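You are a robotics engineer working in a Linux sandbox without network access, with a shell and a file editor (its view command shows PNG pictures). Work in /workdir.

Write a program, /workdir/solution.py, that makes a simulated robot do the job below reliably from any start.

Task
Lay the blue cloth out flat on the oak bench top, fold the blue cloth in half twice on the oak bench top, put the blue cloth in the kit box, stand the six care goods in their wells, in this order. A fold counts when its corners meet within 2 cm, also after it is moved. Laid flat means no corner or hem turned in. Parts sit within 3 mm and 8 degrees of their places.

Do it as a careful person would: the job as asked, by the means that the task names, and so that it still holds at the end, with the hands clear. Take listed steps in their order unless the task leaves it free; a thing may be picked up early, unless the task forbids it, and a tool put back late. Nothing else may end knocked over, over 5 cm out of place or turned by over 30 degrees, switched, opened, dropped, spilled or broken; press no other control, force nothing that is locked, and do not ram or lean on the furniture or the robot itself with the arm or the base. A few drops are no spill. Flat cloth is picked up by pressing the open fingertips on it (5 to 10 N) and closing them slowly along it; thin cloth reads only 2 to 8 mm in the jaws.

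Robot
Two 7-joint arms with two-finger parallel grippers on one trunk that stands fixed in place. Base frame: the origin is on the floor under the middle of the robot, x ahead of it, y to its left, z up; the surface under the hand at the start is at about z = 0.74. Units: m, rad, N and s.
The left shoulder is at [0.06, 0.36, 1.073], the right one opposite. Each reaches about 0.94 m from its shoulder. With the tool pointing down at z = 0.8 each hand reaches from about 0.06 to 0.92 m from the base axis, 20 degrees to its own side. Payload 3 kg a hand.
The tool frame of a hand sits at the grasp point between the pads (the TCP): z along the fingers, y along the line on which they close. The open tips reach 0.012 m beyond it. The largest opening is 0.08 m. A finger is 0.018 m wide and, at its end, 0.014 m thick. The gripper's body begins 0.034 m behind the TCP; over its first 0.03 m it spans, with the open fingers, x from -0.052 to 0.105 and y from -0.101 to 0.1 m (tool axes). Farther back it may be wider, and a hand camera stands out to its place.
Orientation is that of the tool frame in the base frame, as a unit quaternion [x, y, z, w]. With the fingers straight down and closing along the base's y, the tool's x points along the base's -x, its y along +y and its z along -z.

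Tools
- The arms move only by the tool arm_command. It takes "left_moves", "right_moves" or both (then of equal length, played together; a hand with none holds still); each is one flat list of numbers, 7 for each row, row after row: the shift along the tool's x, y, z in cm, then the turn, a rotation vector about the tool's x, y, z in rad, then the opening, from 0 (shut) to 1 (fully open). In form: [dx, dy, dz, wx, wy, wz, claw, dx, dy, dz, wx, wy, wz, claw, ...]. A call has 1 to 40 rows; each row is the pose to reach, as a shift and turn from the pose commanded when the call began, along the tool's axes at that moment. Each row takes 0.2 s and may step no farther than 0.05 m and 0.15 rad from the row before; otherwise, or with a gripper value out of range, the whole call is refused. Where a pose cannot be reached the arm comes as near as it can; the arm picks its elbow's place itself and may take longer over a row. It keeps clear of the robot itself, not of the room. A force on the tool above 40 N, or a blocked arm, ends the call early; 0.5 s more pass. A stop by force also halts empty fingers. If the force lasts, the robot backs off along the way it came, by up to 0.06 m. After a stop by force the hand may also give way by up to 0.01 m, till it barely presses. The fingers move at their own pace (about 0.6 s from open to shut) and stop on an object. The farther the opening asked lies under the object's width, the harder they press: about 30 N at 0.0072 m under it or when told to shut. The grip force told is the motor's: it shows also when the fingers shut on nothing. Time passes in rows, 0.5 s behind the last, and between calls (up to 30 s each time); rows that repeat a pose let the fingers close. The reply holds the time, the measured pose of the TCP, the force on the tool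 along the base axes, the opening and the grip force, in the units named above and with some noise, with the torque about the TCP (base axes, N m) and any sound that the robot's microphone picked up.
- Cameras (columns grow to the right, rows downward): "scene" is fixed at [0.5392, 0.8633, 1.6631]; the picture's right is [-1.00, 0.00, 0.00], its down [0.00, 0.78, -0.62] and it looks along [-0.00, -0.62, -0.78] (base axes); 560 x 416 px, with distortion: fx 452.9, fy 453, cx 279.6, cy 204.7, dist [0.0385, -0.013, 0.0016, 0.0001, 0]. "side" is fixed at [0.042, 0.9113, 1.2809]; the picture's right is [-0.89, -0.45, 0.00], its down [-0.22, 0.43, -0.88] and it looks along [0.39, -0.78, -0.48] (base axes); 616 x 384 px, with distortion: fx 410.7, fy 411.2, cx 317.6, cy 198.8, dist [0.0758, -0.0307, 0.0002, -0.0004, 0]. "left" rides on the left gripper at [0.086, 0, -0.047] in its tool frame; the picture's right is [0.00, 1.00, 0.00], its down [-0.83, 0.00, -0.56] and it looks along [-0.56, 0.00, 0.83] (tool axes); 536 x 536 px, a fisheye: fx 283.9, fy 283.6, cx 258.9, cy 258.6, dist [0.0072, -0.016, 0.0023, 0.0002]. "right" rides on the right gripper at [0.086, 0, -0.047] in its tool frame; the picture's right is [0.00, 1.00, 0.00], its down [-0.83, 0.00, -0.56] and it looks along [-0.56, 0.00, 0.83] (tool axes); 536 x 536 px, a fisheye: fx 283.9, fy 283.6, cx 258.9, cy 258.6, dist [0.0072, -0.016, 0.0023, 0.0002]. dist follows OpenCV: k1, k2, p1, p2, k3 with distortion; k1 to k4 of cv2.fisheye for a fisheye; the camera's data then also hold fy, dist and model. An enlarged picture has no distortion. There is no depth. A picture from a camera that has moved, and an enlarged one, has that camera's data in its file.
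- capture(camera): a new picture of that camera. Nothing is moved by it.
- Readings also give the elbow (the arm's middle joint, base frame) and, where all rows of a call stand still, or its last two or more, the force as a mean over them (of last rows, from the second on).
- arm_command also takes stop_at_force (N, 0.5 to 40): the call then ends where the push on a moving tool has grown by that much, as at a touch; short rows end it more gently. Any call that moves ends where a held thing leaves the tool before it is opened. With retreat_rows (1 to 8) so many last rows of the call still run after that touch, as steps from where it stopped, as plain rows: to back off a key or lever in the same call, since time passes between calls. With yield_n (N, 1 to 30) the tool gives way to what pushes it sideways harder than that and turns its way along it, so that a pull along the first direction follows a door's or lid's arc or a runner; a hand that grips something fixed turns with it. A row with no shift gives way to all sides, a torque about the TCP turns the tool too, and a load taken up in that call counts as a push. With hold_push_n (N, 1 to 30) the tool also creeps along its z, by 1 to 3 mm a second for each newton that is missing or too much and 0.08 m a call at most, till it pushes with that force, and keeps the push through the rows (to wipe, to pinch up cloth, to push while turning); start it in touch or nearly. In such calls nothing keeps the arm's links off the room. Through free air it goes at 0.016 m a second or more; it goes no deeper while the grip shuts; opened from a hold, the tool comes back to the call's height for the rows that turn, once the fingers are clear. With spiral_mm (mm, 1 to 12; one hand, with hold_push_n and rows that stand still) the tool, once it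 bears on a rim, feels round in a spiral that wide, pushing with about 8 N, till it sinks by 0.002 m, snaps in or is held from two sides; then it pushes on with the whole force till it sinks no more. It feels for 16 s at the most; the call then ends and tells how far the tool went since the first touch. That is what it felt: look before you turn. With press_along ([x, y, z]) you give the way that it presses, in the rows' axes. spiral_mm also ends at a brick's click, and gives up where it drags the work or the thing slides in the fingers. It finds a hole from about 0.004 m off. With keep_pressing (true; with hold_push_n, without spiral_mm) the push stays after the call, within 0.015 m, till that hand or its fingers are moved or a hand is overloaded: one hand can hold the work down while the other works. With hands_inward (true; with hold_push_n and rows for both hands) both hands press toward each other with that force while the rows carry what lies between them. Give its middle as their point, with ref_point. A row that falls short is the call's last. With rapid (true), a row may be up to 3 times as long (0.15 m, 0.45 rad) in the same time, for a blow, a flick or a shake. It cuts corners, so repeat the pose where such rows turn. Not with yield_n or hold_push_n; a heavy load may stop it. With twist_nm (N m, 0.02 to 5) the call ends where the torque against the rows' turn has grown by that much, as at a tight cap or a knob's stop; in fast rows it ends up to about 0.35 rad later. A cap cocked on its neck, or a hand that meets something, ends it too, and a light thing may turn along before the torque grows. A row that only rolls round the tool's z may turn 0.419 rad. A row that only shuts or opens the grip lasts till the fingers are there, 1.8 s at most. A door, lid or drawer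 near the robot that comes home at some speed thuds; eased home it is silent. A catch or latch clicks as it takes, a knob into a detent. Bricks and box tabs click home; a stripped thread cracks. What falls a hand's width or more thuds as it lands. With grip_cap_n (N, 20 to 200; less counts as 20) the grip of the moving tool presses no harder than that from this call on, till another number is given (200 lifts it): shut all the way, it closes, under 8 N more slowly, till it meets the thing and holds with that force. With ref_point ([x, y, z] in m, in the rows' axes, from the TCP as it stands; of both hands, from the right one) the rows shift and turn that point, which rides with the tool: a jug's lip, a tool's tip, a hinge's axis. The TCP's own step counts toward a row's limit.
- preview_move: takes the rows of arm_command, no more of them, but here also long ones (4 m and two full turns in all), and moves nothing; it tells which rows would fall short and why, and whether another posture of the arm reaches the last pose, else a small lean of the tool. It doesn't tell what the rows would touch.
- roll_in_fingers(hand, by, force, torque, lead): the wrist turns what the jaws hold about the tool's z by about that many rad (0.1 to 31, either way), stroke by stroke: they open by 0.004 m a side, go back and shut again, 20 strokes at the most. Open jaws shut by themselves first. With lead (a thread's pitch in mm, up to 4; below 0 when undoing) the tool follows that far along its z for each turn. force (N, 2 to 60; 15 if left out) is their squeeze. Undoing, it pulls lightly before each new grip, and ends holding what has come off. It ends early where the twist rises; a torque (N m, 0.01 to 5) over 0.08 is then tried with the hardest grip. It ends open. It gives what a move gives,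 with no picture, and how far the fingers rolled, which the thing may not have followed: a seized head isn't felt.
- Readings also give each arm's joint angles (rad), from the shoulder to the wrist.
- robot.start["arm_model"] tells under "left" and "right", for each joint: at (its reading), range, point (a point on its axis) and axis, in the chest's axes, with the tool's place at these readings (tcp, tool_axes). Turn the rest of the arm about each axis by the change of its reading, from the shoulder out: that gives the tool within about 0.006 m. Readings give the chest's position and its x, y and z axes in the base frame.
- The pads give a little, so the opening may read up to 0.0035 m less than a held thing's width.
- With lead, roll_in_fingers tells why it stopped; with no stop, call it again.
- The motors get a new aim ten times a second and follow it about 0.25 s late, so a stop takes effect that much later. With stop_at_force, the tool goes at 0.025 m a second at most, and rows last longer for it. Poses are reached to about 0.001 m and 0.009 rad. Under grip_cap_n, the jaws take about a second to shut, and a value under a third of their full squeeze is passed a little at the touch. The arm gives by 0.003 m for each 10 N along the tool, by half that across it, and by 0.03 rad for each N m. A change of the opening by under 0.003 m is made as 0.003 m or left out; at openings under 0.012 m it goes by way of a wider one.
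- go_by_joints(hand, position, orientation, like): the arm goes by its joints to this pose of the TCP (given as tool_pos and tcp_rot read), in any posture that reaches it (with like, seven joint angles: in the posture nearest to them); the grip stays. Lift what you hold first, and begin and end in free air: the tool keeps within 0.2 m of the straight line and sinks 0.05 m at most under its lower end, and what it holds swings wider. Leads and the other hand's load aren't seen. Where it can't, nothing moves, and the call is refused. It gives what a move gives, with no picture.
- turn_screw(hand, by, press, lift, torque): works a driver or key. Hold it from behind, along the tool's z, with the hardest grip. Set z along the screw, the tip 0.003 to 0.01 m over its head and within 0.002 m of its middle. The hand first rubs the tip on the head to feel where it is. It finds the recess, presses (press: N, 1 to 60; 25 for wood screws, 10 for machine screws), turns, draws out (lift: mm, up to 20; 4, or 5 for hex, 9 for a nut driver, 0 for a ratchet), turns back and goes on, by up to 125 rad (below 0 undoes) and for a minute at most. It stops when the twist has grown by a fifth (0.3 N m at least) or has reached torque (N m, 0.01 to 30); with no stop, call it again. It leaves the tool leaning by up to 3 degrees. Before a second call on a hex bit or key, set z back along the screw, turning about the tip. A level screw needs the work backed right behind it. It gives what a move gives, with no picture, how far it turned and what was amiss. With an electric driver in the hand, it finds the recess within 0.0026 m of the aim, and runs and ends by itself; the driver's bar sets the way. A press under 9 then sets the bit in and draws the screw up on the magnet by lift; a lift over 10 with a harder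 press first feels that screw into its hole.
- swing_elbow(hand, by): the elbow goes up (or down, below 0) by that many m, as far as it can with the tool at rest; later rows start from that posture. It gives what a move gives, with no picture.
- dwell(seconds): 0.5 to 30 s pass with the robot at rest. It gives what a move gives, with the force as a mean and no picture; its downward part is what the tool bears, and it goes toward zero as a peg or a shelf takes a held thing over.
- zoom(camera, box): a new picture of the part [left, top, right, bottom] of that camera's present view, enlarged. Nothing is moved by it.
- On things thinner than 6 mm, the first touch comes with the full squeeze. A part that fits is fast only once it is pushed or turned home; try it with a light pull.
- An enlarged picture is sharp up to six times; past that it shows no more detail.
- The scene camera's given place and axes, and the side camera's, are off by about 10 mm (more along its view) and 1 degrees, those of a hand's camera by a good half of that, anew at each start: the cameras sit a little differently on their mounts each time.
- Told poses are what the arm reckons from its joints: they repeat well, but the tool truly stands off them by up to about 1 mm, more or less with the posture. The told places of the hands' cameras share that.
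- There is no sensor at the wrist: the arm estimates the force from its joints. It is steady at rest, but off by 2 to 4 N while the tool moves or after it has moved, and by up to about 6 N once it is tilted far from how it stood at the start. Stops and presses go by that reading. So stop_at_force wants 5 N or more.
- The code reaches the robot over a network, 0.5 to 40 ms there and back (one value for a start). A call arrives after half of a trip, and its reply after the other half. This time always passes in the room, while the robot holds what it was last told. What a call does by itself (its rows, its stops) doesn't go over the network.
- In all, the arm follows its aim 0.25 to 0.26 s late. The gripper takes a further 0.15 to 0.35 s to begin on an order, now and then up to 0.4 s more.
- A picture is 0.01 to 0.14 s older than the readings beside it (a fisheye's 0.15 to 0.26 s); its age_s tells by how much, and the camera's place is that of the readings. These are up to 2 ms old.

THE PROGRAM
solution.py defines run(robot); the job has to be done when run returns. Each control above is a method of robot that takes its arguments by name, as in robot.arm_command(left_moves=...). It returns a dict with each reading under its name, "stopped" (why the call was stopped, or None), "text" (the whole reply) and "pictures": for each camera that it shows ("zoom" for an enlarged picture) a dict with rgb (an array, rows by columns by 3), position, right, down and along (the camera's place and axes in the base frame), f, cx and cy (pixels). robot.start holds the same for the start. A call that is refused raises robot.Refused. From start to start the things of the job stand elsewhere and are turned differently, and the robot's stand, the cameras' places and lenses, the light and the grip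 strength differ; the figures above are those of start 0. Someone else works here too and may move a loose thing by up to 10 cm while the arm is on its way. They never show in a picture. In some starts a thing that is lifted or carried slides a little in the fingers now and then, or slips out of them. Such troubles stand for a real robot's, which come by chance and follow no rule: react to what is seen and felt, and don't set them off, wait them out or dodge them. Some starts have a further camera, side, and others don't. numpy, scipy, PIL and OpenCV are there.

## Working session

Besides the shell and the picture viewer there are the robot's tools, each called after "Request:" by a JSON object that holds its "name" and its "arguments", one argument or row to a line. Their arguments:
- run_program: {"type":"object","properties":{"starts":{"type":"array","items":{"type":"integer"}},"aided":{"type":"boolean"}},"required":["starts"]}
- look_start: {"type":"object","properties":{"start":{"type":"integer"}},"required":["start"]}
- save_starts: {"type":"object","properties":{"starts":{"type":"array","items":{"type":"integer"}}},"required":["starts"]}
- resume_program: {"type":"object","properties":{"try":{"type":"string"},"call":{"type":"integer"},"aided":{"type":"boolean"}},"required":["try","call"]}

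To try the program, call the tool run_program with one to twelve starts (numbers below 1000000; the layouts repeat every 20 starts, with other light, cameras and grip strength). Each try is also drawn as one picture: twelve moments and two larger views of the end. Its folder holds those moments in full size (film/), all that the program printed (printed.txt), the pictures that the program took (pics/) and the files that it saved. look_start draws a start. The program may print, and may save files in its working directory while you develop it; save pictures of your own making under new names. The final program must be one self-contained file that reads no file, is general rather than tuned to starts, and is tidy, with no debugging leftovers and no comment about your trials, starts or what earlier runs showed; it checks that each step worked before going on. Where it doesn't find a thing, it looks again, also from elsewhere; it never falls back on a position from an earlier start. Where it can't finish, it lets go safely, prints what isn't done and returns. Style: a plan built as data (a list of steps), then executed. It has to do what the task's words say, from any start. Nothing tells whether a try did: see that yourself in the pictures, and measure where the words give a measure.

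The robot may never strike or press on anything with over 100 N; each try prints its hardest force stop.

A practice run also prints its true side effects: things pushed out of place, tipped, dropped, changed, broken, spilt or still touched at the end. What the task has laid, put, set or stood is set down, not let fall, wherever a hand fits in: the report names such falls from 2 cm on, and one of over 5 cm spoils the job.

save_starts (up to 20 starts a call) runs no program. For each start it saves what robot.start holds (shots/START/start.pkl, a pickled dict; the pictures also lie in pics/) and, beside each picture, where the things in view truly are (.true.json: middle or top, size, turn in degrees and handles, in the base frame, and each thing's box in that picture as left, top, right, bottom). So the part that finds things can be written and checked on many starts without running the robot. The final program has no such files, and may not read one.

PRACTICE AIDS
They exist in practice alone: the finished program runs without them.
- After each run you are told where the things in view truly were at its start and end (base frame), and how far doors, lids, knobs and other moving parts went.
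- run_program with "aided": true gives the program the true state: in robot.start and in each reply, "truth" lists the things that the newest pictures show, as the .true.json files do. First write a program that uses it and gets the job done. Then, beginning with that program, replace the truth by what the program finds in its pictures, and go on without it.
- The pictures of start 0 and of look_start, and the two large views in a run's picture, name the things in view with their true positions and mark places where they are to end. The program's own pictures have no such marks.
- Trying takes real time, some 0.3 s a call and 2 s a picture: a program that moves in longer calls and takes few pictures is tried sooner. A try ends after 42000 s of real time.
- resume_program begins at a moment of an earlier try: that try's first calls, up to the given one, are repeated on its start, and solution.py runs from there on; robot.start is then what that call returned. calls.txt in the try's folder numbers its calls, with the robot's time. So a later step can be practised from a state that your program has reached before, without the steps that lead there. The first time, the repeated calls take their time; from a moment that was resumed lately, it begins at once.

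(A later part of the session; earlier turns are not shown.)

```bash
cd /workdir; cat src/d_shape.py src/h_plan.py dev/full.py dev/hooks.py dev/res.py dev/y.py dev/z.py dev/x.py
```

```text
# ---------------------------------------------------------------- the cloth's outline

CLOTH_SIDE = 0.285
BLUNT = 0.0095                  # a corner that falls this short is turned in
STEP = 0.002                    # between the points of an outline

# inward: heading of the bisector; squareness: near 1 for a right angle with straight legs
Vertex = namedtuple("Vertex", "index xy inward angle squareness")
# xy: where two hems would meet; short: how far before that the cloth ends
Tip = namedtuple("Tip", "xy outward short")


def cross(a, b):
    return a[..., 0] * b[..., 1] - a[..., 1] * b[..., 0]


class Shape:
    """The outline of the cloth from above, counter-clockwise."""

    def __init__(self, outline):
        ring = np.vstack([outline, outline[:1]])
        run = np.r_[0, np.cumsum(norm(np.diff(ring, axis=0)))]
        points = np.array([np.interp(np.arange(0, run[-1], STEP), run, column) for column in ring.T]).T
        area = cross(points, np.roll(points, -1, 0)).sum() / 2
        self.points, self.area = points[::int(np.sign(area))], abs(area)
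        self.share = self.area / CLOTH_SIDE ** 2
        moments = cv2.moments(np.float32(self.points))
        self.middle = np.array([moments["m10"], moments["m01"]]) / moments["m00"]
        self.frame = frame = cv2.boxPoints(cv2.minAreaRect(np.float32(self.points * 1000))) / 1000
        self.centre = frame.mean(0)
        self.sides = sorted((frame[1] - frame[0], frame[2] - frame[1]), key=norm)
        self.missing = norm(frame[:, None] - self.points).min(1).max()      # of the worst corner of the frame
        self.vertices = self.find_vertices()
        self.corners = [max(self.vertices, key=lambda v: v.xy @ (corner - self.centre), default=None) for corner in frame]

    def stretch(self, first, last):
        return self.points[np.arange(first, last + 1) % len(self.points)]

    def find_vertices(self, leg=14):
        ahead, behind = (np.roll(self.points, k, 0) - self.points for k in (-leg, leg))
        angle = np.arctan2(cross(ahead, behind), (ahead * behind).sum(1)) % (2 * np.pi)
        sharpest = np.min([np.roll(angle, k) for k in range(-leg, leg + 1)], axis=0)
        vertices = []
        for i in np.flatnonzero((angle == sharpest) & (angle < 2.4)):
            legs = [self.stretch(i + 2, i + 25), self.stretch(i - 25, i - 2)[::-1]]
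            opening = (heading(legs[1][-1] - legs[1][0]) - heading(legs[0][-1] - legs[0][0])) % (2 * np.pi)
            squareness = np.exp(-((opening - np.pi / 2) / 0.35) ** 2 - (max(map(bulge, legs)) / 0.005) ** 2)
            vertices.append(Vertex(i, self.points[i], heading(ahead[i]) + angle[i] / 2, angle[i], squareness))
        return vertices

    def bulge_between(self, a, b):
        """How far the outline strays from the straight line between two vertices, on the nearer way round."""
        i, j = sorted((a.index, b.index))
        return min(bulge(self.stretch(i, j)), bulge(self.stretch(j, i + len(self.points))))

    def spans(self, apart):
        """The lengths between corners that are so many apart: 1 for the hems, 2 for the diagonals."""
        places = np.array([corner.xy for corner in self.corners])
        return norm(places - np.roll(places, -apart, 0))

    def lies_open(self):
        """Whether it all but fills a rectangle of about its own size."""
        short, long = norm(np.array(self.sides))
        return (self.share > 0.68 and self.area > 0.86 * short * long and long < CLOTH_SIDE + 0.035
                and len(self.vertices) >= 4 and self.missing < 0.06)

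    def is_nearly_square(self):
        return self.lies_open() and self.share > 0.86 and self.spans(1).min() > 0.17

    def tip_at(self, corner):
        """Extends the two hems near a corner of the frame until they meet."""
        outward = unit(heading(corner - self.centre))
        away = norm(self.points - corner)
        near = self.points[np.abs(away - max(0.075, 0.04 + 1.45 * away.min())) < 0.03]
        hems = [near[side * cross(near - corner, outward) > 0] for side in (1, -1)]
        (p, u), (q, v) = ((hem.mean(0), np.linalg.svd(hem - hem.mean(0))[2][0]) for hem in hems)
        meet = p + u * cross(q - p, v) / cross(u, v)
        return Tip(meet, outward, float(((meet - self.points) @ outward).min()))

    def tips(self):
        return [self.tip_at(corner) for corner in self.frame]

    def flaps(self):
        """The tips at which a cloth that lies open is turned in."""
        return [tip for tip in self.tips() if tip.short > BLUNT] if self.lies_open() else []

    def middle_lines(self):
        """The middle of the four corners, and the two lines that join the middles of opposite hems."""
        places = np.array([corner.xy for corner in self.corners])
        middles = (places + np.roll(places, -1, 0)) / 2
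        return places.mean(0), middles[:2] - middles[2:]

    def is_flat(self, slack):
        """Whether all four tips show, and no hem or diagonal is short by more than this."""
        return (self.is_nearly_square() and self.share > 0.93 and max(tip.short for tip in self.tips()) < BLUNT
                and max(corner.angle for corner in self.corners) < 2.0 and self.spans(1).min() > CLOTH_SIDE - slack
                and self.spans(2).min() > np.sqrt(2) * (CLOTH_SIDE - slack))

    def is_oblong(self, short, long, within):
        """Whether it fills a rectangle of this size out to its corners."""
        size = norm(np.array(self.sides))
        return bool(len(self.vertices) >= 4 and np.abs(size - [short, long]).max() < within
                    and self.missing < within + 0.004 and self.area > (size[0] - within) * (size[1] - within))

    def is_pack(self, within):
        """Whether it is the square that four quarters make when they lie on each other."""
        return self.is_oblong(CLOTH_SIDE / 2, CLOTH_SIDE / 2, within) and self.missing < within + 0.0015


def bulge(points):
    chord = points[-1] - points[0]
    return np.abs(cross(points - points[0], chord)).max() / max(norm(chord), 1e-6)


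def leg_towards(vertex, other):
    """The heading of that leg of a vertex which points more towards the other vertex."""
    return vertex.inward + vertex.angle / 2 * np.sign(wrap(heading(other.xy - vertex.xy) - vertex.inward))


def pair_merit(shape, a, b):
    """How likely two vertices are the ends of one hem."""
    length = norm(a.xy - b.xy)
    hem = np.exp(-(shape.bulge_between(a, b) / 0.025) ** 2 - ((length - CLOTH_SIDE + 0.005) / 0.03) ** 2)
    pointed = sum(min(2.4 - vertex.angle, 0.8) for vertex in (a, b))
    in_line = sum(np.exp(-(wrap(leg_towards(v, w) - heading(w.xy - v.xy)) / 0.35) ** 2) for v, w in ((a, b), (b, a)))
    return a.squareness + b.squareness + 2 * hem + 0.5 * pointed + 0.4 * in_line + 2 * (1 - abs(length / CLOTH_SIDE - 1))


# ---------------------------------------------------------------- the plan

# undo: how to let go after a failure; back: how many steps earlier to begin again; vital: later steps depend on it
Step = namedtuple("Step", "name action undo tries back vital", defaults=(3, 0, True))


def make_plan(arms):
    room = Room(arms)
    goods, cloth = Goods(arms, room), Cloth(arms, room)
    spreader, folder = Spreader(cloth), Folder(cloth)
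    return [
        Step("look over the bench", room.survey, arms.part_hands),
        *[Step(f"get the {good.name} out of the cloth's way", partial(goods.clear_away, good), goods.let_go,
               tries=5, vital=False) for good in GOODS],
        Step("lay the cloth out flat", spreader.spread, cloth.let_go, tries=1),
        Step("fold the cloth in half", folder.fold_first, cloth.let_go, tries=20, back=1),
        Step("fold the cloth in half again", folder.fold_second, cloth.let_go, tries=20, back=2),
        Step("put the cloth in the kit box", folder.stow, cloth.let_go, tries=20, back=3),
        *[Step(f"stand the {good.name} in its well", partial(goods.stand_in_well, good), goods.let_go,
               tries=5, vital=False) for good in GOODS],
        Step("have every good in its well", goods.check_all, goods.let_go, tries=4, back=len(GOODS), vital=False),
        Step("have the cloth still folded in the box", partial(folder.check_stowed, 0.016), arms.part_hands,
             tries=2, vital=False),
    ]


def execute(plan):
    """Takes the steps in their order, repeating those that fail. Returns the names of those not done."""
    failures, done, index = Counter(), set(), 0
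    while index < len(plan):
        step = plan[index]
        try:
            step.action()
            done.add(index)
            index += 1
        except Trouble as trouble:
            print(f"could not {step.name}: {trouble}")
            with suppress(Trouble):
                step.undo()
            failures[index] += 1
            done -= set(range(index - step.back, index + 1)) if step.vital else {index}
            if failures[index] < step.tries:
                index -= step.back
            elif step.vital:
                break
            else:
                failures[index] = 0
                index += 1
    return [step.name for index, step in enumerate(plan) if index not in done]


def run(robot):
    arms = Arms(robot)
    left_undone = execute(make_plan(arms))
    with suppress(Trouble):
        arms.travel({hand: parked(hand) for hand in HANDS})
    print("not done: " + "; ".join(left_undone) if left_undone else "the job is done")
import sys as _sys
V={}
def minutes(): return (_time.time()-_T0)/60
def safely(fn,*a,**k):
    try: fn(*a,**k)
    except Late: raise
    except Exception as e: log('HOOKERR',repr(e))
def after(owner,name,fn):
    f=getattr(owner,name) if owner else globals()[name]
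    def g(*a,**k):
        r=f(*a,**k); safely(fn,r,*a,**k); return r
    setattr(owner,name,g) if owner else globals().__setitem__(name,g)
def before(owner,name,fn):
    f=getattr(owner,name)
    def g(*a,**k): safely(fn,*a,**k); return f(*a,**k)
    setattr(owner,name,g)
def found(good,p):
    t=_TR.get(good.name)
    if t: log('found',good.name,'stands' if stands(p) else 'lies','fit',round(p.fit,2),'err',np.round((middle_of_good(good,p)-t['centre'])*1000,1),'tilt',t.get('tilt'),round(np.degrees(np.arccos(p.axis[2]))),'yaw',t.get('yaw'),round(np.degrees(heading(p.axis))))
_K=[0]; _ACT=['']
def _seen(s,*a,**k):
    who=_sys._getframe(3).f_code.co_name; up=_sys._getframe(4).f_code.co_name
    tag={'check_halves':'f1' if up=='fold_first' else 'f1u','check_stowed':'box','fold_second':'f2'}.get(who)
    if not tag: tag=_K[0]; _K[0]+=1
    if 'blue cloth' in _TR: report(tag,s)
after(Cloth,'see',_seen)
after(Room,'survey',lambda r,s:log('edges',s.edges,'bay',s.bay,'work',s.work))
after(None,'locate',lambda r,v,g,*a:found(g,r))
after(None,'fit_slide',lambda r,v,g,f:log('slide',round((r.foot-f)[2]*1000),'fit',round(r.fit,2)))
after(Room,'follow_box',lambda r,*a,**k:log('follow',r))
after(None,'fit_level',lambda r,s,p:_sys._getframe(3).f_code.co_name=='hover_over' and found(s[0].good,r))
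before(Goods,'grip',lambda s,pl,p,h:log('pick',h.good.name,np.array(p[:6]),h[1:]))
before(Goods,'release',lambda s:log('release',np.array(s.arms.pose('right')[:3])))
before(Cloth,'check_hold',lambda s,hs:log('hold',{h:s.arms.gap(h) for h in hs}))
before(Spreader,'stroke',lambda s,e:_ACT.__setitem__(0,('BRUSH ' if max(t.short for t in e)>BLUNT else 'SMOOTH ')+str([round(t.short*1000) for t in e])+f' D={norm(e[0].xy-e[1].xy)*1000:.0f}'))
after(Cloth,'gather',lambda r,s,p:log('GATHER',s.arms.gap('left'),np.array(p['left'][:4])))
before(Spreader,'tow',lambda s,sh,aloft:_ACT.__setitem__(0,f'TOW {aloft}'))
before(Spreader,'stretch_and_lay',lambda s,sh,p,o:_ACT.__setitem__(0,f'LAY {o} {s.stalls}'))
def _down(s,poses,*a): log(_ACT[0] or 'DOWN',[np.array(p[:4]) for p in (poses or {}).values()]); _ACT[0]=''
before(Cloth,'come_down',_down)
def print(*a): _print(*a); log('TROUBLE' if a[0].startswith('while') else 'FAILED' if a[0].startswith('could') else 'RESULT',*a)
class Late(Exception): pass
def _late(*a):
    if minutes()>V.get('limit',85): raise Late
before(Spreader,'rehang',_late); before(Spreader,'stroke',_late)
def traced(plan):
    def act(step):
        log('STEP',step.name,'call',_N[0]); TAG[0]='see_'+'-'.join(step.name.split()[:3:2]+step.name.split()[-1:]); step.action()
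    return [s._replace(action=partial(act,s)) for s in plan]
def topple(a,room,G,C,seed):
    R='right'; rng=np.random.default_rng(seed)
    s=C.see(); poses=C.pinch_one('left',s.middle,0.,.05,(0,.5,-.5,1,-1)); C.pinch(poses); a.go(C.carry(poses,[(s.middle,.2,0),(room.work+[0,.38],.1,0),(room.work+[0,.38],.04,0)])); a.set_gap(['left'],.05)
    for k,g in enumerate(GOODS):
        TAG[0]='top'
        try:
            G.pick(g,G.find(g)); p=a.pose(R); xy=xy_of(p)+(room.wells[g]-xy_of(p))*rng.uniform(.2,1.1); xy[0]=max(xy[0],room.edges[0]+.15)
            a.reach(within_reach(R,pitched(xy,.85,p.yaw,.5,0.))); a.set_gap([R],.07); a.call('dwell',seconds=2); a.look(R); log('LYING',_TR[g.name])
        except Trouble as e: log('TOPPLE',e)
def run(robot):
    V.update(variant()); a=Arms(robot); plan=make_plan(a); room=plan[0].action.__self__; G=plan[-2].action.__self__; C=plan[7].action.__self__.cloth; plan=traced(plan)
    try:
        if V.get('topple'): execute(plan[:1]); topple(a,room,G,C,V['topple']); log('UNDONE',execute(plan[-8:-1]))
        elif V.get('quick'): execute(plan[:1]); C.see(); log('UNDONE',execute(plan[-3:-2]))
        else: log('UNDONE',execute(plan))
    except Late: log('LATE')
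    a.travel({h:parked(h) for h in HANDS}); a.call('capture',camera='scene')
    for g in GOODS: t=_TR[g.name]; log('END',g.name,t['centre'],t.get('tilt'),np.round((t['centre'][:2]-room.wells[g])*1000))
    report('end')

# ================= development hooks
import time as _time, pickle as _pickle
_T0=_time.time(); _N=[0,0]; _ARMS=[None]; TAG=['']
_print=print
def log(*a):
    with open('log.txt','a') as f, np.printoptions(precision=4,suppress=True,linewidth=200): _print(*a,file=f)
def truth(name):
    for t in _ARMS[0].readings.get('truth') or []:
        if t['name']==name: return t
_TR={}
_call=Arms.call
def _logged(self,control,**kw):
    _ARMS[0]=self
    try: r=_call(self,control,**kw)
    except Trouble as e:
        log('REFUSED',control,e); raise
    _N[0]+=1
    for t in r.get('truth') or []: _TR[t['name']]=t
    if control in('capture','zoom'):
        _N[1]+=1; cam=kw['camera']; c=truth('blue cloth')
        _pickle.dump({'pic':r['pictures'][cam if control=='capture' else 'zoom'],'cloth':c,'mount':self.mount.get(cam),'truth':r.get('truth'),'st':{k:v for k,v in self.readings.items() if k not in('pictures','text','truth')}},open(f'snap{_N[1]:03d}_{TAG[0]}_{cam}.pkl','wb'))
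        log(f'#{_N[0]} snap{_N[1]} {cam} {TAG[0]}',(c.get('own_corners'),c.get('lies_open'),c.get('top_z')) if c else '')
    else:
        hs=[h for h in HANDS if h+'_moves' in kw or kw.get('hand')==h]
        n=max([len(kw.get(h+'_moves',[]))//7 for h in HANDS])
        msg=f"#{_N[0]} {control if control!='arm_command' else ''} n={n} {({k:v for k,v in kw.items() if 'moves' not in k and k not in('like','position','orientation','press_along')}) or ''} real={_time.time()-_T0:.0f} clk={r.get('clock')}"
        if control=='preview_move': msg+=' '+r['text']
        else:
            for h in hs: msg+=f" {h[0].upper()}={np.round(self.pose(h)[:6],4).tolist()} F={r.get(h+'_force')} o={r.get(h+'_opening')} g={r.get(h+'_gripper_force')} e={r.get(h+'_elbow')[1]} q3={r.get(h+'_joint angles')[2]}"
            if r.get('stopped'): msg+=' STOP '+str(r['stopped'])[:200]
            extra=[l for l in r['text'].split('\n') if any(w in l for w in('short','reach','sound','heard','limit','left the')) and not r.get('stopped')]
            if extra: msg+='\nTEXT '+' | '.join(extra)[:400]
        log(msg)
    return r
Arms.call=_logged
_STARTS={(0.6581,0.2306):0,(0.4804,0.0669):1,(0.483,0.0473):2,(0.5956,0.2632):3,(0.676,0.1743):4,(0.5148,0.1834):5,(0.4802,0.0689):6,(0.5914,0.1984):7,(0.4807,0.2654):8,(0.5423,0.1109):9,(0.6035,0.1539):10,(0.6719,0.0375):11,(0.5235,0.2892):12,(0.5981,0.2269):13,(0.5152,0.0684):14,(0.603,0.1384):15,(0.4085,-0.0387):16,(0.4698,0.2728):17,(0.6165,0.19):18,(0.4077,0.0501):19}
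def start_id(robot):
    p=np.array(robot.start['left_tool_pos'][:2]); return min(_STARTS.items(),key=lambda kv:np.linalg.norm(p-kv[0]))[1]
def thing(robot,name):
    return [t for t in robot.start['truth'] if t['name']==name][0]

def report(tag,s=None):
    t=_TR['blue cloth']; c=np.array(t['own_corners'])
    log('SHAPE',tag,*(('area',round(s.area/CLOTH_SIDE**2,3),'frame',np.int32(norm(np.array(s.sides))*1000),'miss',int(s.missing*1000),*((np.int32(s.spans(1)*1000),np.int32(s.spans(2)[:2]*1000)) if s.is_nearly_square() else ()),*(('tips',[round(t.short*1000) for t in s.tips()]) if s.lies_open() else ())) if s else ()),'| open',t['lies_open'],'top',t['top_z'],np.int32([1000*norm(c[i]-c[j]) for i,j in((0,1),(1,2),(2,3),(3,0),(0,2),(1,3))]),np.int32(np.round((c-c.mean(0))[:,:2]*1000)).tolist())
def rebuild(robot,base,gaps=None):
    import glob,re
    a=Arms(robot); room=Room(a); d=f'/workdir/runs/{base}'
    for h in HANDS: a.mount[h]=_pickle.load(open(sorted(glob.glob(f'{d}/snap*see*_{h}.pkl'))[-1],'rb'))['mount']
    l=[l for l in open(d+'/log.txt') if l.startswith('edges')][0]; v=np.array(list(map(float,re.findall(r'-?\d+\.\d*',l))))
    room.edges,room.bay,room.work=v[:4],v[4:6],v[6:8]; a.walls=(v[1]+.005,v[2]-.005)
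    room.wells={g:room.bay+[0,-.145] for g in GOODS}
    for f in sorted(glob.glob(f'{d}/snap*.pkl')):
        for t in _pickle.load(open(f,'rb'))['truth'] or []: _TR[t['name']]=t
    room.goods={g:np.array(_TR[g.name]['centre'][:2]) for g in GOODS}
    C=Cloth(a,room); C.shape=True
    a.asked_gap={h:a.gap(h) if a.gap(h)>.01 else 0.0 for h in HANDS}
    return a,room,C
def variant():
    import fcntl
    with open('/workdir/queue.txt','r+') as f:
        fcntl.flock(f,fcntl.LOCK_EX); L=f.read().strip().split('\n'); f.seek(0); f.truncate(); f.write('\n'.join(L[1:]))
    log('VARIANT',L[0]); return eval('dict('+L[0]+')')
def run(robot):
    V.update(variant()); a,room,C=rebuild(robot,V.get('base','039_start54')); g=V.get; H=g('hand','left')
    TAG[0]='see'; s=C.see(room.work); report('f1',s); Ub,Lb,Lt,Ut=plies(corners(),unit(-np.pi/2)); o=(Lt,Ut,Ub,Lb); W=unit(-np.pi/2)
    centre,lines=s.middle_lines(); long=max(lines,key=norm); long=long*np.sign(long[1]); way=long/norm(long); across=turned(way,-np.pi/2)
    centre=centre+g('off',0)*across
    edge=(s.points[np.abs(cross(s.points-centre,way))<.01]-centre)@way; A=centre+way*(edge.min()+.002); B=centre+way*(edge.max()-.002)
    deep,gap=g('deep',.026),g('gap',.04)
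    poses=C.pinch_one(H,A+way*(deep-gap/2),heading(across),gap); lean=g('lean',0.)*way
    poses={H:poses[H]._replace(lean_x=poses[H].lean_x+lean[0],lean_y=poses[H].lean_y+lean[1],z=poses[H].z+.002)}; p=poses[H]
    C.come_down(poses); F=g('force',20); narrow=g('narrow',.022); up=g('up',.012)
    a.move({H:[p]},rest=5,hold_push_n=F); z=a.pose(H).z
    a.move({H:[shifted(p,way*(gap-x)/2)._replace(z=z,gap=x) for x in np.linspace(gap,narrow,6)]},lead=2,rest=5,hold_push_n=F)
    C.lift(poses,up,step=.006,rest=1); a.set_gap(poses,0.); log('hold',a.gap(H)); deep-=up+.002
    start=xy_of(a.pose(H)); end=B-way*(deep-g('more',0.)); top=g('top',.075)
    def at(xy,h,r=0): return within_reach(H,Pose(*xy,BENCH_Z+h,p.yaw,*(-way*r),0.))
    a.go({H:[at(start+(end-start)*k,h) for k,h in((.03,.04),(.2,top*.85),(.45,top))]},step=.015); log('hold',a.gap(H))
    O='right' if H=='left' else 'left'
    peek(a,'mid'); c=corners(); log('RES mid',np.int32(1000*turned(c[[Lt,Ut,Ub,Lb],:2]-B,-heading(way))).tolist(),np.int32(1000*(c[[Lt,Ut,Ub,Lb],2]-BENCH_Z)).tolist())
    a.go({H:[at(start+(end-start)*k,h,r*g('roll',0)) for k,h,r in((.7,top*.9,.5),(.92,.045,1),(1,g('low',.028),1))]},step=.015,rest=1)
    peek(a,'laid'); c=corners(); log('RES laid',np.int32(1000*turned(c[[Lt,Ut,Ub,Lb],:2]-B,-heading(way))).tolist(),np.int32(1000*(c[[Lt,Ut,Ub,Lb],2]-BENCH_Z)).tolist())
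    q=a.pose(H); a.move({H:[shifted(q,way*.012,.004)._replace(gap=.04),shifted(q,way*.03,.03)._replace(gap=.04)]},step=.005,lead=0)
    C.rise(poses); TAG[0]='see'; s=C.see(B-.07*way); report('f2',s); tell('f2',o,W)
_x=run
def run(robot):
    a,room,C,s,o=_x(robot); g=V.get; L=g('hand','left'); W=unit(-np.pi/2)
    for rep in range(g('reps',1)):
        p,q=sorted((k.xy for k in s.corners),key=lambda xy: xy@W)[2:]; m=(p+q)/2; w=unit(wrap(heading(p-q)+np.pi/2,heading(W),np.pi))
        m=m+g('off',0)*np.array([1,0]); deep,gap=g('deep',.022),g('gap',.034)
        edge=s.points[np.abs(cross(s.points-m,w))<.01]; xy=m+w*(((edge-m)@w).max()-deep+gap/2)
        poses=C.pinch_one(L,xy,heading(w)+np.pi/2,gap); poses={L:shifted(poses[L],(0,0),.004)}
        C.pinch(poses,{L:-w*gap/2},force=6)
        W=-W; end=np.array([.6,.06])+W*.07; start=end-W*.26; turn=wrap(heading(W)-heading(w),0,np.pi)
        a.go(C.carry(poses,[(xy-w*.05,.10,0),(xy-w*.1,.17,0),(start,.17,turn)]),step=.025,rest=2)
        a.go(C.carry(poses,[(start,.16,turn),(end-.13*W,.105,turn),(end-.015*W,.03,turn),(end,.021,turn)]),step=.025)
        a.set_gap(poses,.02); C.rise(poses); s=C.see(end-.06*W); report('f2',s); tell('after',o,W)
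V={}
def hurry(step): return False
def found(*a): pass
def hang(*a): pass
def corners(): return np.array(_TR['blue cloth']['own_corners'])
def plies(c,way):
    o=np.argsort(-c[:,:2]@way); (Lb,Ub),(Lt,Ut)=[sorted(e,key=lambda i:c[i,2]) for e in(o[:2],o[2:])]; return Ub,Lb,Lt,Ut
def tell(tag,o,way,hung=False):
    c=corners(); Ub,Lb,Lt,Ut=o; f=lambda d:[int(round(1000*(-d[2] if hung else -d[:2]@way))),int(round(1000*d[0]))]
    log('RES',tag,[f(c[i]-c[Lb]) for i in(Ub,Lt,Ut)],'gap',int(1000*norm(c[:,None,:2]-c[:,:2]).max()),'top',_TR['blue cloth']['top_z'])
def peek(a,tag):
    TAG[0]=tag; a.call('capture',camera='scene')
def run(robot):
    V.update(variant()); a,room,C=rebuild(robot,V.get('base','039_start54')); g=V.get; L='left'; way=unit(-np.pi/2)
    TAG[0]='see'; s=C.see(room.work); report('f1',s); o=plies(corners(),way)
    if g('iron'):
        centre,lines=s.middle_lines(); long=max(lines,key=norm); long=long/norm(long); spine=centre-[norm(min(lines,key=norm))/2-g('in',.006),0]
        for k in g('spots',(0,.045,-.045,.09,-.09,.118,-.118)):
            p=C.pinch_poses(L,spine+k*long,heading(long)+np.pi/2,.016)[0][1]; p=p._replace(z=p.z+.006)
            if k==0: C.come_down({L:p})
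            else: a.go({L:[shifted(a.pose(L),(0,0),.018),shifted(p,(0,0),.012),p]})
            a.move({L:[p]},rest=6,hold_push_n=g('iron'))
        C.rise([L]); s=C.see(room.work); report('f1',s)
    centre,lines=s.middle_lines(); ridge=wrap(heading(min(lines,key=norm)),0,np.pi)
    poses=C.pinch_one(L,centre+g('off',0)*unit(ridge)-way*g('bias',0),ridge,g('gap',FULL_GAP)); p=poses[L]; F=g('force',20)
    C.come_down(poses); a.move({L:[p]},rest=5,hold_push_n=F)
    a.move({L:[p._replace(z=a.pose(L).z,gap=x) for x in np.linspace(p.gap,g('narrow',.028),4)]},lead=2,rest=5,hold_push_n=F)
    C.lift(poses,g('up',.016),step=.006,rest=1); a.set_gap(poses,0.); log('hold',a.gap(L))
    end=np.array([room.bay[0],max(room.bay[1]+.23,0.)]); start=end-way*(g('sweep',.16)+.13); turn=wrap(heading(way)+np.pi/2-ridge,0,np.pi); roll=g('roll',0)
    def at(xy,h,r=0,t=turn): return within_reach(L,Pose(*xy,BENCH_Z+h,p.yaw+t,*(-way*r),0.))
    a.go({L:[at(xy_of(p),.17,0,0),at(start,.17)]},step=.025,rest=2)
    if g('peek'): a.go({'right':[Pose(.62,start[1]-.26,.86,np.pi/2,0,.3)]}); TAG[0]='hang'; a.look('right'); tell('hang',o,way,True); a.go({'right':[C.aside('right')]})
    low=max(.021,.103*np.sin(roll)-.034*np.cos(roll)+.006)
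    a.go({L:[at(start,.16,roll),at(end-.13*way,.105,roll),at(end-.015*way,low+.009,roll),at(end,low,roll)]},step=.025)
    a.set_gap(poses,.02)
    if roll: a.go({L:[shifted(a.pose(L),way*.02,.012)]},step=.012)
    C.rise(poses); TAG[0]='see'; s=C.see(end-.06*way); report('f2',s); tell('f2',o,way); return a,room,C,s,o
```

```bash
cd /workdir; cat src/e_room.py; cat dev/fold.py; cat sumrun.sh lg.sh t39b.py; ls runs | tail -30
```

```text
# ---------------------------------------------------------------- what is where

BAY_FROM_WELLS = 0.145          # from the middle of the wells to the middle of the cloth's compartment
BAY_SIDE = 0.182
BOX_TOP_Z = 0.766


class Room:
    """The bench, the box, the goods and the bystanders, as last seen."""

    def __init__(self, arms):
        self.arms = arms
        self.edges = None           # near x, far x, right y, left y
        self.wells = {}             # good -> place of its well
        self.bay = None             # middle of the cloth's compartment
        self.goods = {}             # good -> place
        self.seated = set()
        self.bystanders = np.zeros((0, 4))
        self.work = None            # middle of the square on which the cloth is worked

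    def survey(self):
        """Looks over the bench with both hands, and calibrates their cameras on its edges."""
        arms = self.arms
        views = {h: [arms.look(h)] for h in HANDS}
        for x, y, yaw, height in ((0.54, 0.30, 0.0, 0.42), (0.62, 0.24, np.pi / 2, 0.29), (0.53, 0.26, np.pi, 0.39)):
            arms.travel({h: view_pose(h, (x, y * SIDE[h]), -SIDE[h] * yaw, height) for h in HANDS}, rest=1)
            for h in HANDS:
                views[h].append(arms.look(h))
        arms.mount, self.edges = calibrate(views)
        arms.walls = (self.edges[1] + 0.005, self.edges[2] - 0.005)
        views = views["left"] + views["right"]
        self.measure_box(self.find_box(views[4:]))
        self.look_for_goods(views)
        self.bystanders = self.find_bystanders(views)
        left_of_box = self.bay[1] + BAY_SIDE / 2 + 0.055 + CLOTH_SIDE / 2
        self.work = np.array([max(self.edges[0] + 0.04 + CLOTH_SIDE / 2, 0.55), max(left_of_box, 0.08)])

    def look_down(self, xy, yaw, height, lean=0.3):
        """A picture of the right hand's camera from over this place."""
        self.arms.reach(view_pose("right", xy, yaw, height, lean), within=0.06, rest=1)
        return self.arms.look("right")

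    def find_box(self, views):
        """Roughly where the wells are, in these views or else in closer ones."""
        closer = (self.look_down((self.edges[0] + x, y), 0.0, 0.27) for y in (-0.4, -0.2, 0.0) for x in (0.2, 0.35))
        for view in chain(views, closer):
            wells = find_wells(view, self.edges[[0, 2]], self.edges[[1, 3]], 0.001)
            if len(wells) >= 4:
                return np.median(wells[:, :2], axis=0)
        raise Trouble("the wells are not in view")

    def measure_box(self, around):
        """Looks at the wells from several sides, which also refines the right camera's mount."""
        arms, views, sightings = self.arms, [], []
        arms.park_left()
        for yaw, back in ((np.pi, 0.0), (np.pi / 2, 0.0), (0.0, 0.0), (0.0, 0.07), (np.pi / 4, 0.02), (2.3, 0.04)):
            arms.reach(pitched(around - back * unit(yaw), 0.91, yaw, 0), within=0.06, rest=1)
            view = arms.look("right")
            wells = find_wells(view, around - 0.22, around + 0.22)
            if len(wells) == len(GOODS):
                around = wells[:, :2].mean(0)
                views.append(view)
                sightings.append(wells)
            if len(views) == 4:
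                break
        if len(views) < 3:
            raise Trouble("the six wells were not seen from several sides")
        arms.mount["right"], places = refine_mount(views, sightings, arms.mount["right"])
        self.wells = dict(zip(sorted(GOODS, key=lambda good: good.width), places))
        across = np.linalg.svd(places - places.mean(0))[2][1]
        bays = places.mean(0) + BAY_FROM_WELLS * np.array([across, -across])
        colours = sum(warmth(view.sample(view.colour, at_height(bays[None], BENCH_Z))[0]) for view in views)
        self.bay = bays[np.argmin(colours)]

    def find_bystanders(self, views, grain=0.005):
        """Posts round whatever hides the oak from every view, besides the cloth, the box and the goods."""
        low, high = self.edges[[0, 2]] + 0.02, self.edges[[1, 3]] - 0.02
        plans = np.array([view.plan(low, high, BENCH_Z, grain) for view in views])
        oak = (warmth(plans) > 0.12) & (warmth(plans) < 0.42)
        blue = (warmth(plans) < -0.12) & (plans[..., 1] > plans[..., 0])
        disc = cv2.getStructuringElement(cv2.MORPH_ELLIPSE, (9, 9))
        cloth = cv2.dilate((~oak.any(0) & (blue.sum(0) > 1)).astype(np.uint8), disc)
        hidden = cv2.morphologyEx((~oak.any(0) & (cloth == 0)).astype(np.uint8), cv2.MORPH_OPEN, disc)
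        known = np.array([self.bay, self.wells_middle(), *self.goods.values()])
        rims = [rim[::2] for rim, _ in outlines(hidden, low, grain) if norm(rim.mean(0) - known).min() > 0.08]
        return np.array([[*xy, 0.006, BENCH_Z + 0.10] for rim in rims for xy in rim]).reshape(-1, 4)

    def wells_middle(self):
        return np.mean(list(self.wells.values()), axis=0)

    def box_heading(self):
        return heading(self.wells_middle() - self.bay)

    def follow_box(self, view, least=1):
        """Moves the box, as remembered, onto the empty wells in this view. Returns how far, or None if too few show."""
        seen = find_wells(view, self.wells_middle() - 0.2, self.wells_middle() + 0.2)
        empty = [good for good in GOODS if good not in self.seated]
        known = np.array([self.wells[good] for good in empty]).reshape(-1, 2)
        alike = np.abs(seen[:, 2:] - [good.width + WELL_PLAY for good in empty]) < 0.003
        options = []
        for (i, k), turn in product(np.argwhere(alike), np.arange(-0.6, 0.61, 0.02)):
            moved = turned(known - known[k], turn) + seen[i, :2]
            near = alike * np.maximum(0.005 - norm(seen[:, None, :2] - moved), 0)
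            change = 0.01 * norm(moved - known).mean() + 0.005 * abs(turn)
            options.append((near.sum() - change, turn, np.argwhere(near > 0).tolist()))
        _, turn, pairs = max(options, default=(0, 0, []))
        if len(pairs) < least:
            return None
        now, before = (places[index, :2] for places, index in zip((seen, known), np.transpose(pairs)))

        def follow(xy):
            return turned(xy - before.mean(0), turn) + now.mean(0)

        self.bay = follow(self.bay)
        self.wells = {good: follow(xy) for good, xy in self.wells.items()}
        self.wells.update({empty[k]: seen[i, :2] for i, k in pairs})
        self.goods.update({good: self.wells[good] for good in self.seated})
        return norm(now - before).max()

    def look_at_box(self):
        """Finds the box again while its wells are empty."""
        for yaw, height in ((np.pi / 2, 0.26), (0.0, 0.36), (np.pi, 0.36)):
            if self.follow_box(self.look_down(self.wells_middle(), yaw, height), least=4) is not None:
                return
        raise Trouble("the box is not to be seen")

    def look_for_goods(self, views, goods=GOODS):
        """Updates the places of the goods that these views show; returns those that they don't."""
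        found = {good: find_good(views, good, self.edges) for good in goods}
        self.goods.update({good: xy for good, xy in found.items() if xy is not None})
        return [good for good, xy in found.items() if xy is None]

    def overview(self, good):
        """Looks for the loose goods from high up, and from elsewhere too, until this one has been seen."""
        near, (_, y) = self.edges[0], self.wells_middle()
        last = self.goods.get(good, self.bay)
        self.arms.park_left()
        for xy, yaw, height in (((max(near + 0.22, 0.5), y + 0.05), 0.0, 0.37), ((near + 0.25, y + 0.3), 0.0, 0.37),
                                (last - [0.08, 0], 0.0, 0.26), ((near + 0.15, y + 0.1), np.pi / 2, 0.37),
                                (last + [0, 0.08], np.pi / 2, 0.26), ((near + 0.3, y - 0.05), np.pi, 0.37)):
            view = self.look_down(xy, yaw, height, 0.4)
            if good not in self.look_for_goods([view], [g for g in GOODS if g not in self.seated]):
                return
        raise Trouble(f"the {good.name} is not to be seen")

    def beyond_box(self, xy):
        """How far outside the box's rim that is; below 0 inside."""
        along, across = turned(xy - self.bay, -self.box_heading())
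        return max(abs(across), -along, along - 0.11) - 0.097

    def by_box(self, xy):
        """Whether a fallen good there may rest on the box, or lean on it."""
        return self.beyond_box(xy) < 0.03

    def floors_at(self, xy):
        """The heights on which a good may stand about there."""
        in_bay = (xy - self.bay) @ unit(self.box_heading()) < BAY_SIDE / 2
        inside = [BENCH_Z + 0.005, BENCH_Z + 0.012] if in_bay else [WELL_FLOOR_Z, INSERT_Z]
        return [BENCH_Z] * int(self.beyond_box(xy) > -0.008) + inside * int(self.beyond_box(xy) < 0.003)

    def floor_under(self, good, point):
        """The height down to which the fingers may go at this point on the axis of a fallen good."""
        posts = self.posts(but=good)
        tops = posts[(norm(posts[:, :2] - point[:2]) < 0.015) & (posts[:, 3] < point[2] + 0.004), 3]
        seen = point[2] - good.width / 2 + 0.002
        raised = self.by_box(point[:2]) and seen > tops.max(initial=BENCH_Z) + 0.005
        return seen if raised else tops.max(initial=BENCH_Z)

    def posts(self, but=None):
        """Everything that stands on the bench, as upright posts."""
        rows = [[*xy, good.width / 2, BENCH_Z + good.height + 0.004 * (good in self.seated)]
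                for good, xy in self.goods.items() if good != but]
        for u, v in product(np.arange(-0.09, 0.201, 0.01), np.arange(-0.09, 0.091, 0.01)):
            rim = max(-u, abs(v), u - 0.11) > 0.085
            if rim or u > 0.085:
                rows.append([*(self.bay + turned((u, v), self.box_heading())), 0.006, BOX_TOP_Z if rim else INSERT_Z])
        return np.concatenate([rows, self.bystanders])

    def clearance(self, pose, but=None):
        posts = self.posts(but)
        return clearance(pose, posts[norm(posts[:, :2] - xy_of(pose)) < 0.16], self.arms.walls)

    def goods_clearance(self, pose):
        posts = self.posts()
        return clearance(pose, posts[posts[:, 3] > BOX_TOP_Z], self.arms.walls)

    def in_cloths_way(self, xy):
        """Whether a good there would stand on the work square, or between it and the box."""
        return xy[1] > self.work[1] - 0.26 or (abs(xy[0] - self.bay[0]) < 0.12 and xy[1] > self.bay[1] - 0.09)

def fold(self,centre,across,pair_end,facing,end,gap,force=7,sweep=.13,low=.105,wipe=True):
    arms=self.arms; turn=wrap(pair_end-heading(across)); width=norm(across); way=unit(facing)
    found=self.pinch_pair([(centre+SIDE[h]*across/2,heading(across),gap) for h in HANDS])
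    if not found: raise Trouble('no pair')
    poses=found[1]; log('FOLD',[np.array(p) for p in poses.values()],turn)
    self.pinch(poses,force=force)
    top=BENCH_Z+.165; start=end-way*(sweep+.12)
    arms.go(self.carry(poses,[(centre,top,0,width)]+[(centre+(start-centre)*k,top,turn*k,width) for k in(.33,.67,1)]),step=.025,rest=2)
    self.check_hold(HANDS)
    arms.look('left'); c=np.array(_TR['blue cloth']['own_corners']); log('hang',np.int32(np.c_[turned(c[:,:2]-start,-facing),c[:,2]-top]*1000).tolist())
    arms.go(self.carry(poses,[(start,BENCH_Z+.15,turn,width),(end-.12*way,BENCH_Z+low,turn,width),(end-.015*way,TOUCH_Z+.012,turn,width),(end,TOUCH_Z+.003,turn,width)]),step=.025)
    if wipe: self.slip_off(HANDS,way)
    else:
        arms.set_gap(HANDS,.02); arms.go({h:[within_reach(h,shifted(arms.pose(h),SIDE[h]*.03*unit(pair_end),.08))] for h in HANDS},step=.02)
    self.spine=(end,facing)
def midline(s):
    c=np.array([v.xy for v in s.corners]); m=(c+np.roll(c,-1,0))/2
    across=max((m[0]-m[2],m[1]-m[3]),key=lambda d:abs(d[1])); return c.mean(0),across*np.sign(across[1])*(1-.044/norm(across))
def drag(self,lift=.055,back=.012,ahead=.04,tip=.003):
    arms,room=self.arms,self.room; R='right'; xy,facing=self.spine; way=unit(facing); gap=back+ahead
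    pose=min((p for c,p in self.pinch_poses(R,xy+way*(ahead-back)/2,facing+np.pi/2,gap)),key=lambda p:abs(pitch_of(p))+.01*abs(p.yaw))
    pose=pose._replace(z=BENCH_Z+TIP+tip); self.come_down({R:pose})
    arms.go({R:[shifted(pose,(xy-xy_of(pose))*k)._replace(gap=gap*(1-k)) for k in np.linspace(0,1,7)]},rest=3); log('regrip',arms.gap(R)); arms.look(R)
    self.check_hold([R]); pose=arms.pose(R); into=unit(room.box_heading()); turn=wrap(room.box_heading()-facing)
    at=lambda d,z,k=1:Pose(*(room.bay+into*d),z,pose.yaw+turn*k,0,0,0.)
    z=BENCH_Z+TIP+lift
    arms.go({R:[shifted(pose,way*.03,.015),at(-.17,z),at(-.06,z)]},step=.02); arms.look(R); arms.call('capture',camera='scene')
    arms.go({R:[at(-.01,z),at(.04,BENCH_Z+TIP+.016),at(.052,BENCH_Z+TIP+.011)]},step=.02)
    arms.set_gap([R],.018); arms.go({R:[shifted(arms.pose(R),(0,0),.1)]},step=.02)
def strip_line(s,toward):
    c=np.array([v.xy for v in s.corners]); m=(c+np.roll(c,-1,0))/2
    across=min((m[0]-m[2],m[1]-m[3]),key=norm); return c.mean(0),across*np.sign(across@toward)
def fold_one(self,centre,across,facing,end,gap,force=7,sweep=.16,low=.095,stroke=0,roll=0):
    arms=self.arms; R='right'; way=unit(facing); turn=wrap(facing+np.pi/2-heading(across),0,np.pi)
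    pose=self.pinch_poses(R,centre,heading(across),gap)[0][1]; log('FOLD1',np.array(pose),turn)
    self.pinch({R:pose},force=force); top=BENCH_Z+.165; start=end-way*(sweep+.12)
    at=lambda xy,z,k=1:within_reach(R,Pose(*xy,z,pose.yaw+turn*k,0,0,0.))
    arms.go({R:[at(centre,top,0),at(start,top)]},step=.025,rest=2)
    arms.look(R); c=np.array(_TR['blue cloth']['own_corners']); log('hang',np.int32(np.c_[turned(c[:,:2]-start,-facing),c[:,2]-top]*1000).tolist())
    lean=lambda p,k:p._replace(lean_x=p.lean_x-way[0]*k,lean_y=p.lean_y-way[1]*k)
    if roll:
        h=BENCH_Z+.103*np.sin(roll)-.034*np.cos(roll)+.012
        arms.go({R:[at(start,BENCH_Z+.15),lean(at(end-.12*way,BENCH_Z+low),roll),lean(at(end-.02*way,h),roll),lean(at(end,h),roll)]},step=.025)
        arms.set_gap([R],.016); arms.go({R:[shifted(arms.pose(R),way*.02,.005),shifted(arms.pose(R),way*.05,.05)]},step=.015); self.spine=(end,facing); return
    arms.go({R:[at(start,BENCH_Z+.15),at(end-.12*way,BENCH_Z+low),at(end-.015*way,TOUCH_Z+.012),at(end,TOUCH_Z+.003)]},step=.025)
    arms.set_gap([R],.02)
    if stroke:
        arms.move({R:[shifted(arms.pose(R),way*stroke)]},step=.003,lead=7,hold_push_n=4)
    arms.go({R:[shifted(arms.pose(R),(0,0),.08)]},step=.02); self.spine=(end,facing)
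def drag2(self,s,deep=.022,gap=.034,force=6,lift=.055,last=.062):
    arms,room=self.arms,self.room; R='right'; into=unit(room.box_heading())
    c=np.array([v.xy for v in s.corners]); a,b=c[np.argsort(-c@into)[:2]]; way=unit(wrap(heading(a-b)+np.pi/2,heading(into),np.pi))
    edge=s.points[np.abs(cross(s.points-(a+b)/2,way))<.01]; edge=edge[np.argmax(edge@way)]; line=(a+b)/2+way*((edge-(a+b)/2)@way-deep)
    pose=self.pinch_poses(R,line+way*gap/2,heading(way)+np.pi/2,gap)[0][1]
    self.pinch({R:pose._replace(z=pose.z+.004)},{R:-way*gap/2},force); arms.look(R)
    pose=arms.pose(R); turn=wrap(heading(into)-heading(way))
    at=lambda d,z,k=1:Pose(*(room.bay+into*d),z,pose.yaw+turn*k,0,0,0.)
    z=BENCH_Z+TIP+lift
    arms.go({R:[shifted(pose,way*.03,.005),at(-.17,z),at(-.06,z),at(-.02,z),at(.045,BENCH_Z+TIP+.016),at(last,BENCH_Z+TIP+.011)]},step=.02)
    arms.set_gap([R],.024); arms.go({R:[shifted(arms.pose(R),(0,0),.1)]},step=.02)
def gather(self,poses,force=9,narrow=.028,up=.016):
    arms=self.arms; self.come_down(poses)
    arms.move({h:[p] for h,p in poses.items()},rest=5,hold_push_n=force)
    arms.move({h:[p._replace(z=arms.pose(h).z,gap=g) for g in np.linspace(p.gap,narrow,4)] for h,p in poses.items()},lead=2,rest=5,hold_push_n=force)
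    arms.move({h:[shifted(arms.pose(h),(0,0),up)] for h in poses},step=.006,rest=1)
    arms.set_gap(poses,0.); log('gathered',{h:arms.gap(h) for h in poses})
def fold_g(self,centre,across,facing,end,gap=.08,sweep=.16,low=.105,rel=.02,zend=.003,**g):
    arms=self.arms; R='right'; way=unit(facing); turn=wrap(facing+np.pi/2-heading(across),0,np.pi)
    pose=self.pinch_poses(R,centre,heading(across),gap)[0][1]; log('FOLD1',np.array(pose),turn)
    gather(self,{R:pose},**g); top=BENCH_Z+.17; start=end-way*(sweep+.13)
    at=lambda xy,z,k=1:within_reach(R,Pose(*xy,z,pose.yaw+turn*k,0,0,0.))
    arms.go({R:[at(centre,top,0),at(start,top)]},step=.025,rest=2)
    arms.look(R); c=np.array(_TR['blue cloth']['own_corners']); log('hang',arms.gap(R),np.int32(np.c_[turned(c[:,:2]-start,-facing),c[:,2]-top]*1000).tolist())
    arms.go({R:[at(start,BENCH_Z+.16),at(end-.13*way,BENCH_Z+low),at(end-.015*way,TOUCH_Z+.012),at(end,TOUCH_Z+zend)]},step=.025)
    arms.set_gap([R],rel)
    arms.go({R:[shifted(arms.pose(R),(0,0),.08)]},step=.02); self.spine=(end,facing)
#!/bin/bash
# sumrun.sh RUN : cloth history per start
for d in runs/$1_start*; do f=$d/log.txt; echo "== ${d#*start} $(grep -h VARIANT $f | cut -c9-) real=$(grep -o 'real=[0-9]*' $f | tail -1 | cut -c6-)"; python3 - $f <<'PY'
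import sys,re,numpy as np
o=[]
for l in open(sys.argv[1]):
    w=l.split()
    if l.startswith('SHAPE'):
        if w[1]=='end': continue
        if w[1].isdigit(): o.append(w[3][1:4])
        else:
            c=np.array(eval(l[l.index('[['):])); D=np.linalg.norm(c[:,None]-c,axis=2)
            m=D.max() if w[1][:2]!='f1' else np.sort(D,axis=1)[:,1].max()
            o.append(f"\n   {w[1]} {l[l.index('frame')+6:l.index('|')].strip()} GAP={m:.0f}")
    elif l.startswith('GATHER'): o.append('g'+w[1][3:])
    elif l.startswith('FAILED'): o.append('<'+l.split(': ',1)[1].strip()[:40]+'>')
    elif l.startswith(('SMOOTH','LAY ','TOW','TROUBLE','BRUSH')): o.append({'SM':'s','LA':'L','TO':'T','TR':'!','BR':'b'}[l[:2]]+('o' if w[1]=='True' else ''))
print('  ',' '.join(o))
PY
done
#!/bin/sh
# lg.sh RUN START : non-call lines of a log
grep -v '^#\|^left_\|^right_\|^left\|^righ' runs/$1_start$2/log.txt | sed 's/np.float64//g; s/Pose(.*yaw=(\(.\{5\}\).*lean_x=(\(.\{5\}\).*lean_y=(\(.\{5\}\).*gap[^)]*)/yaw \1 \2 \3/' | cut -c1-${3:-170}
from off import *
import re
# fold 1 -> fold 2 in a common frame
for run in sorted(glob.glob('runs/'+sys.argv[1]+'_start*')):
    try: L=open(run+'/log.txt').read().split('\n')
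    except: continue
    last=None; f1=None; hold=''
    for l in L:
        m=re.search(r'\(\[\[(.*?)\]\], ',l)
        if l.startswith('#') and m: last=np.array(eval('[['+m.group(1)+']]'))
        if l.startswith('GATHER'): hold='     '+l[7:13]
        if l.startswith('SHAPE f1'): f1=last; fr=re.search(r'frame \[.*?\] miss \d+',l).group(0)
        if l.startswith('SHAPE f2') and f1 is not None:
            way=np.array([0,-1.]); o=np.argsort(-f1[:,:2]@way); (Lb,Ub),(Lt,Ut)=[sorted(e,key=lambda i:f1[i,2]) for e in(o[:2],o[2:])]
            I=lambda v:np.int32(np.round(v*1000)).tolist()
            # (longer, outward)
            g=lambda c,i,j,s:I(np.array([s*(c[i,1]-c[j,1]),c[i,0]-c[j,0]]))
            print(run[5:],fr,'idx',Ub,Lb,Lt,Ut,'f1 b',g(f1,Ub,Lb,-1),'t',g(f1,Ut,Lt,1),'| f2 Ub',g(last,Ub,Lb,1),'Lt',g(last,Lt,Lb,1),'Ut-Lt',g(last,Ut,Lt,1),'z',I(last[[Ub,Lb,Lt,Ut],2]-.74),'gap',int(1000*S.norm(last[:,None,:2]-last[:,:2]).max()),hold[5:],re.search(r'frame \[.*?\] miss \d+',l).group(0)); f1=None
054_start62
055_start62
056_start62
057_start62
058_start62
059_start62
060_start60
060_start61
060_start62
060_start63
060_start64
060_start65
060_start66
060_start68
060_start69
060_start70
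060_start72
060_start77
061_start80
061_start81
061_start82
061_start83
061_start84
061_start85
061_start86
061_start87
061_start88
061_start89
061_start90
061_start92
```

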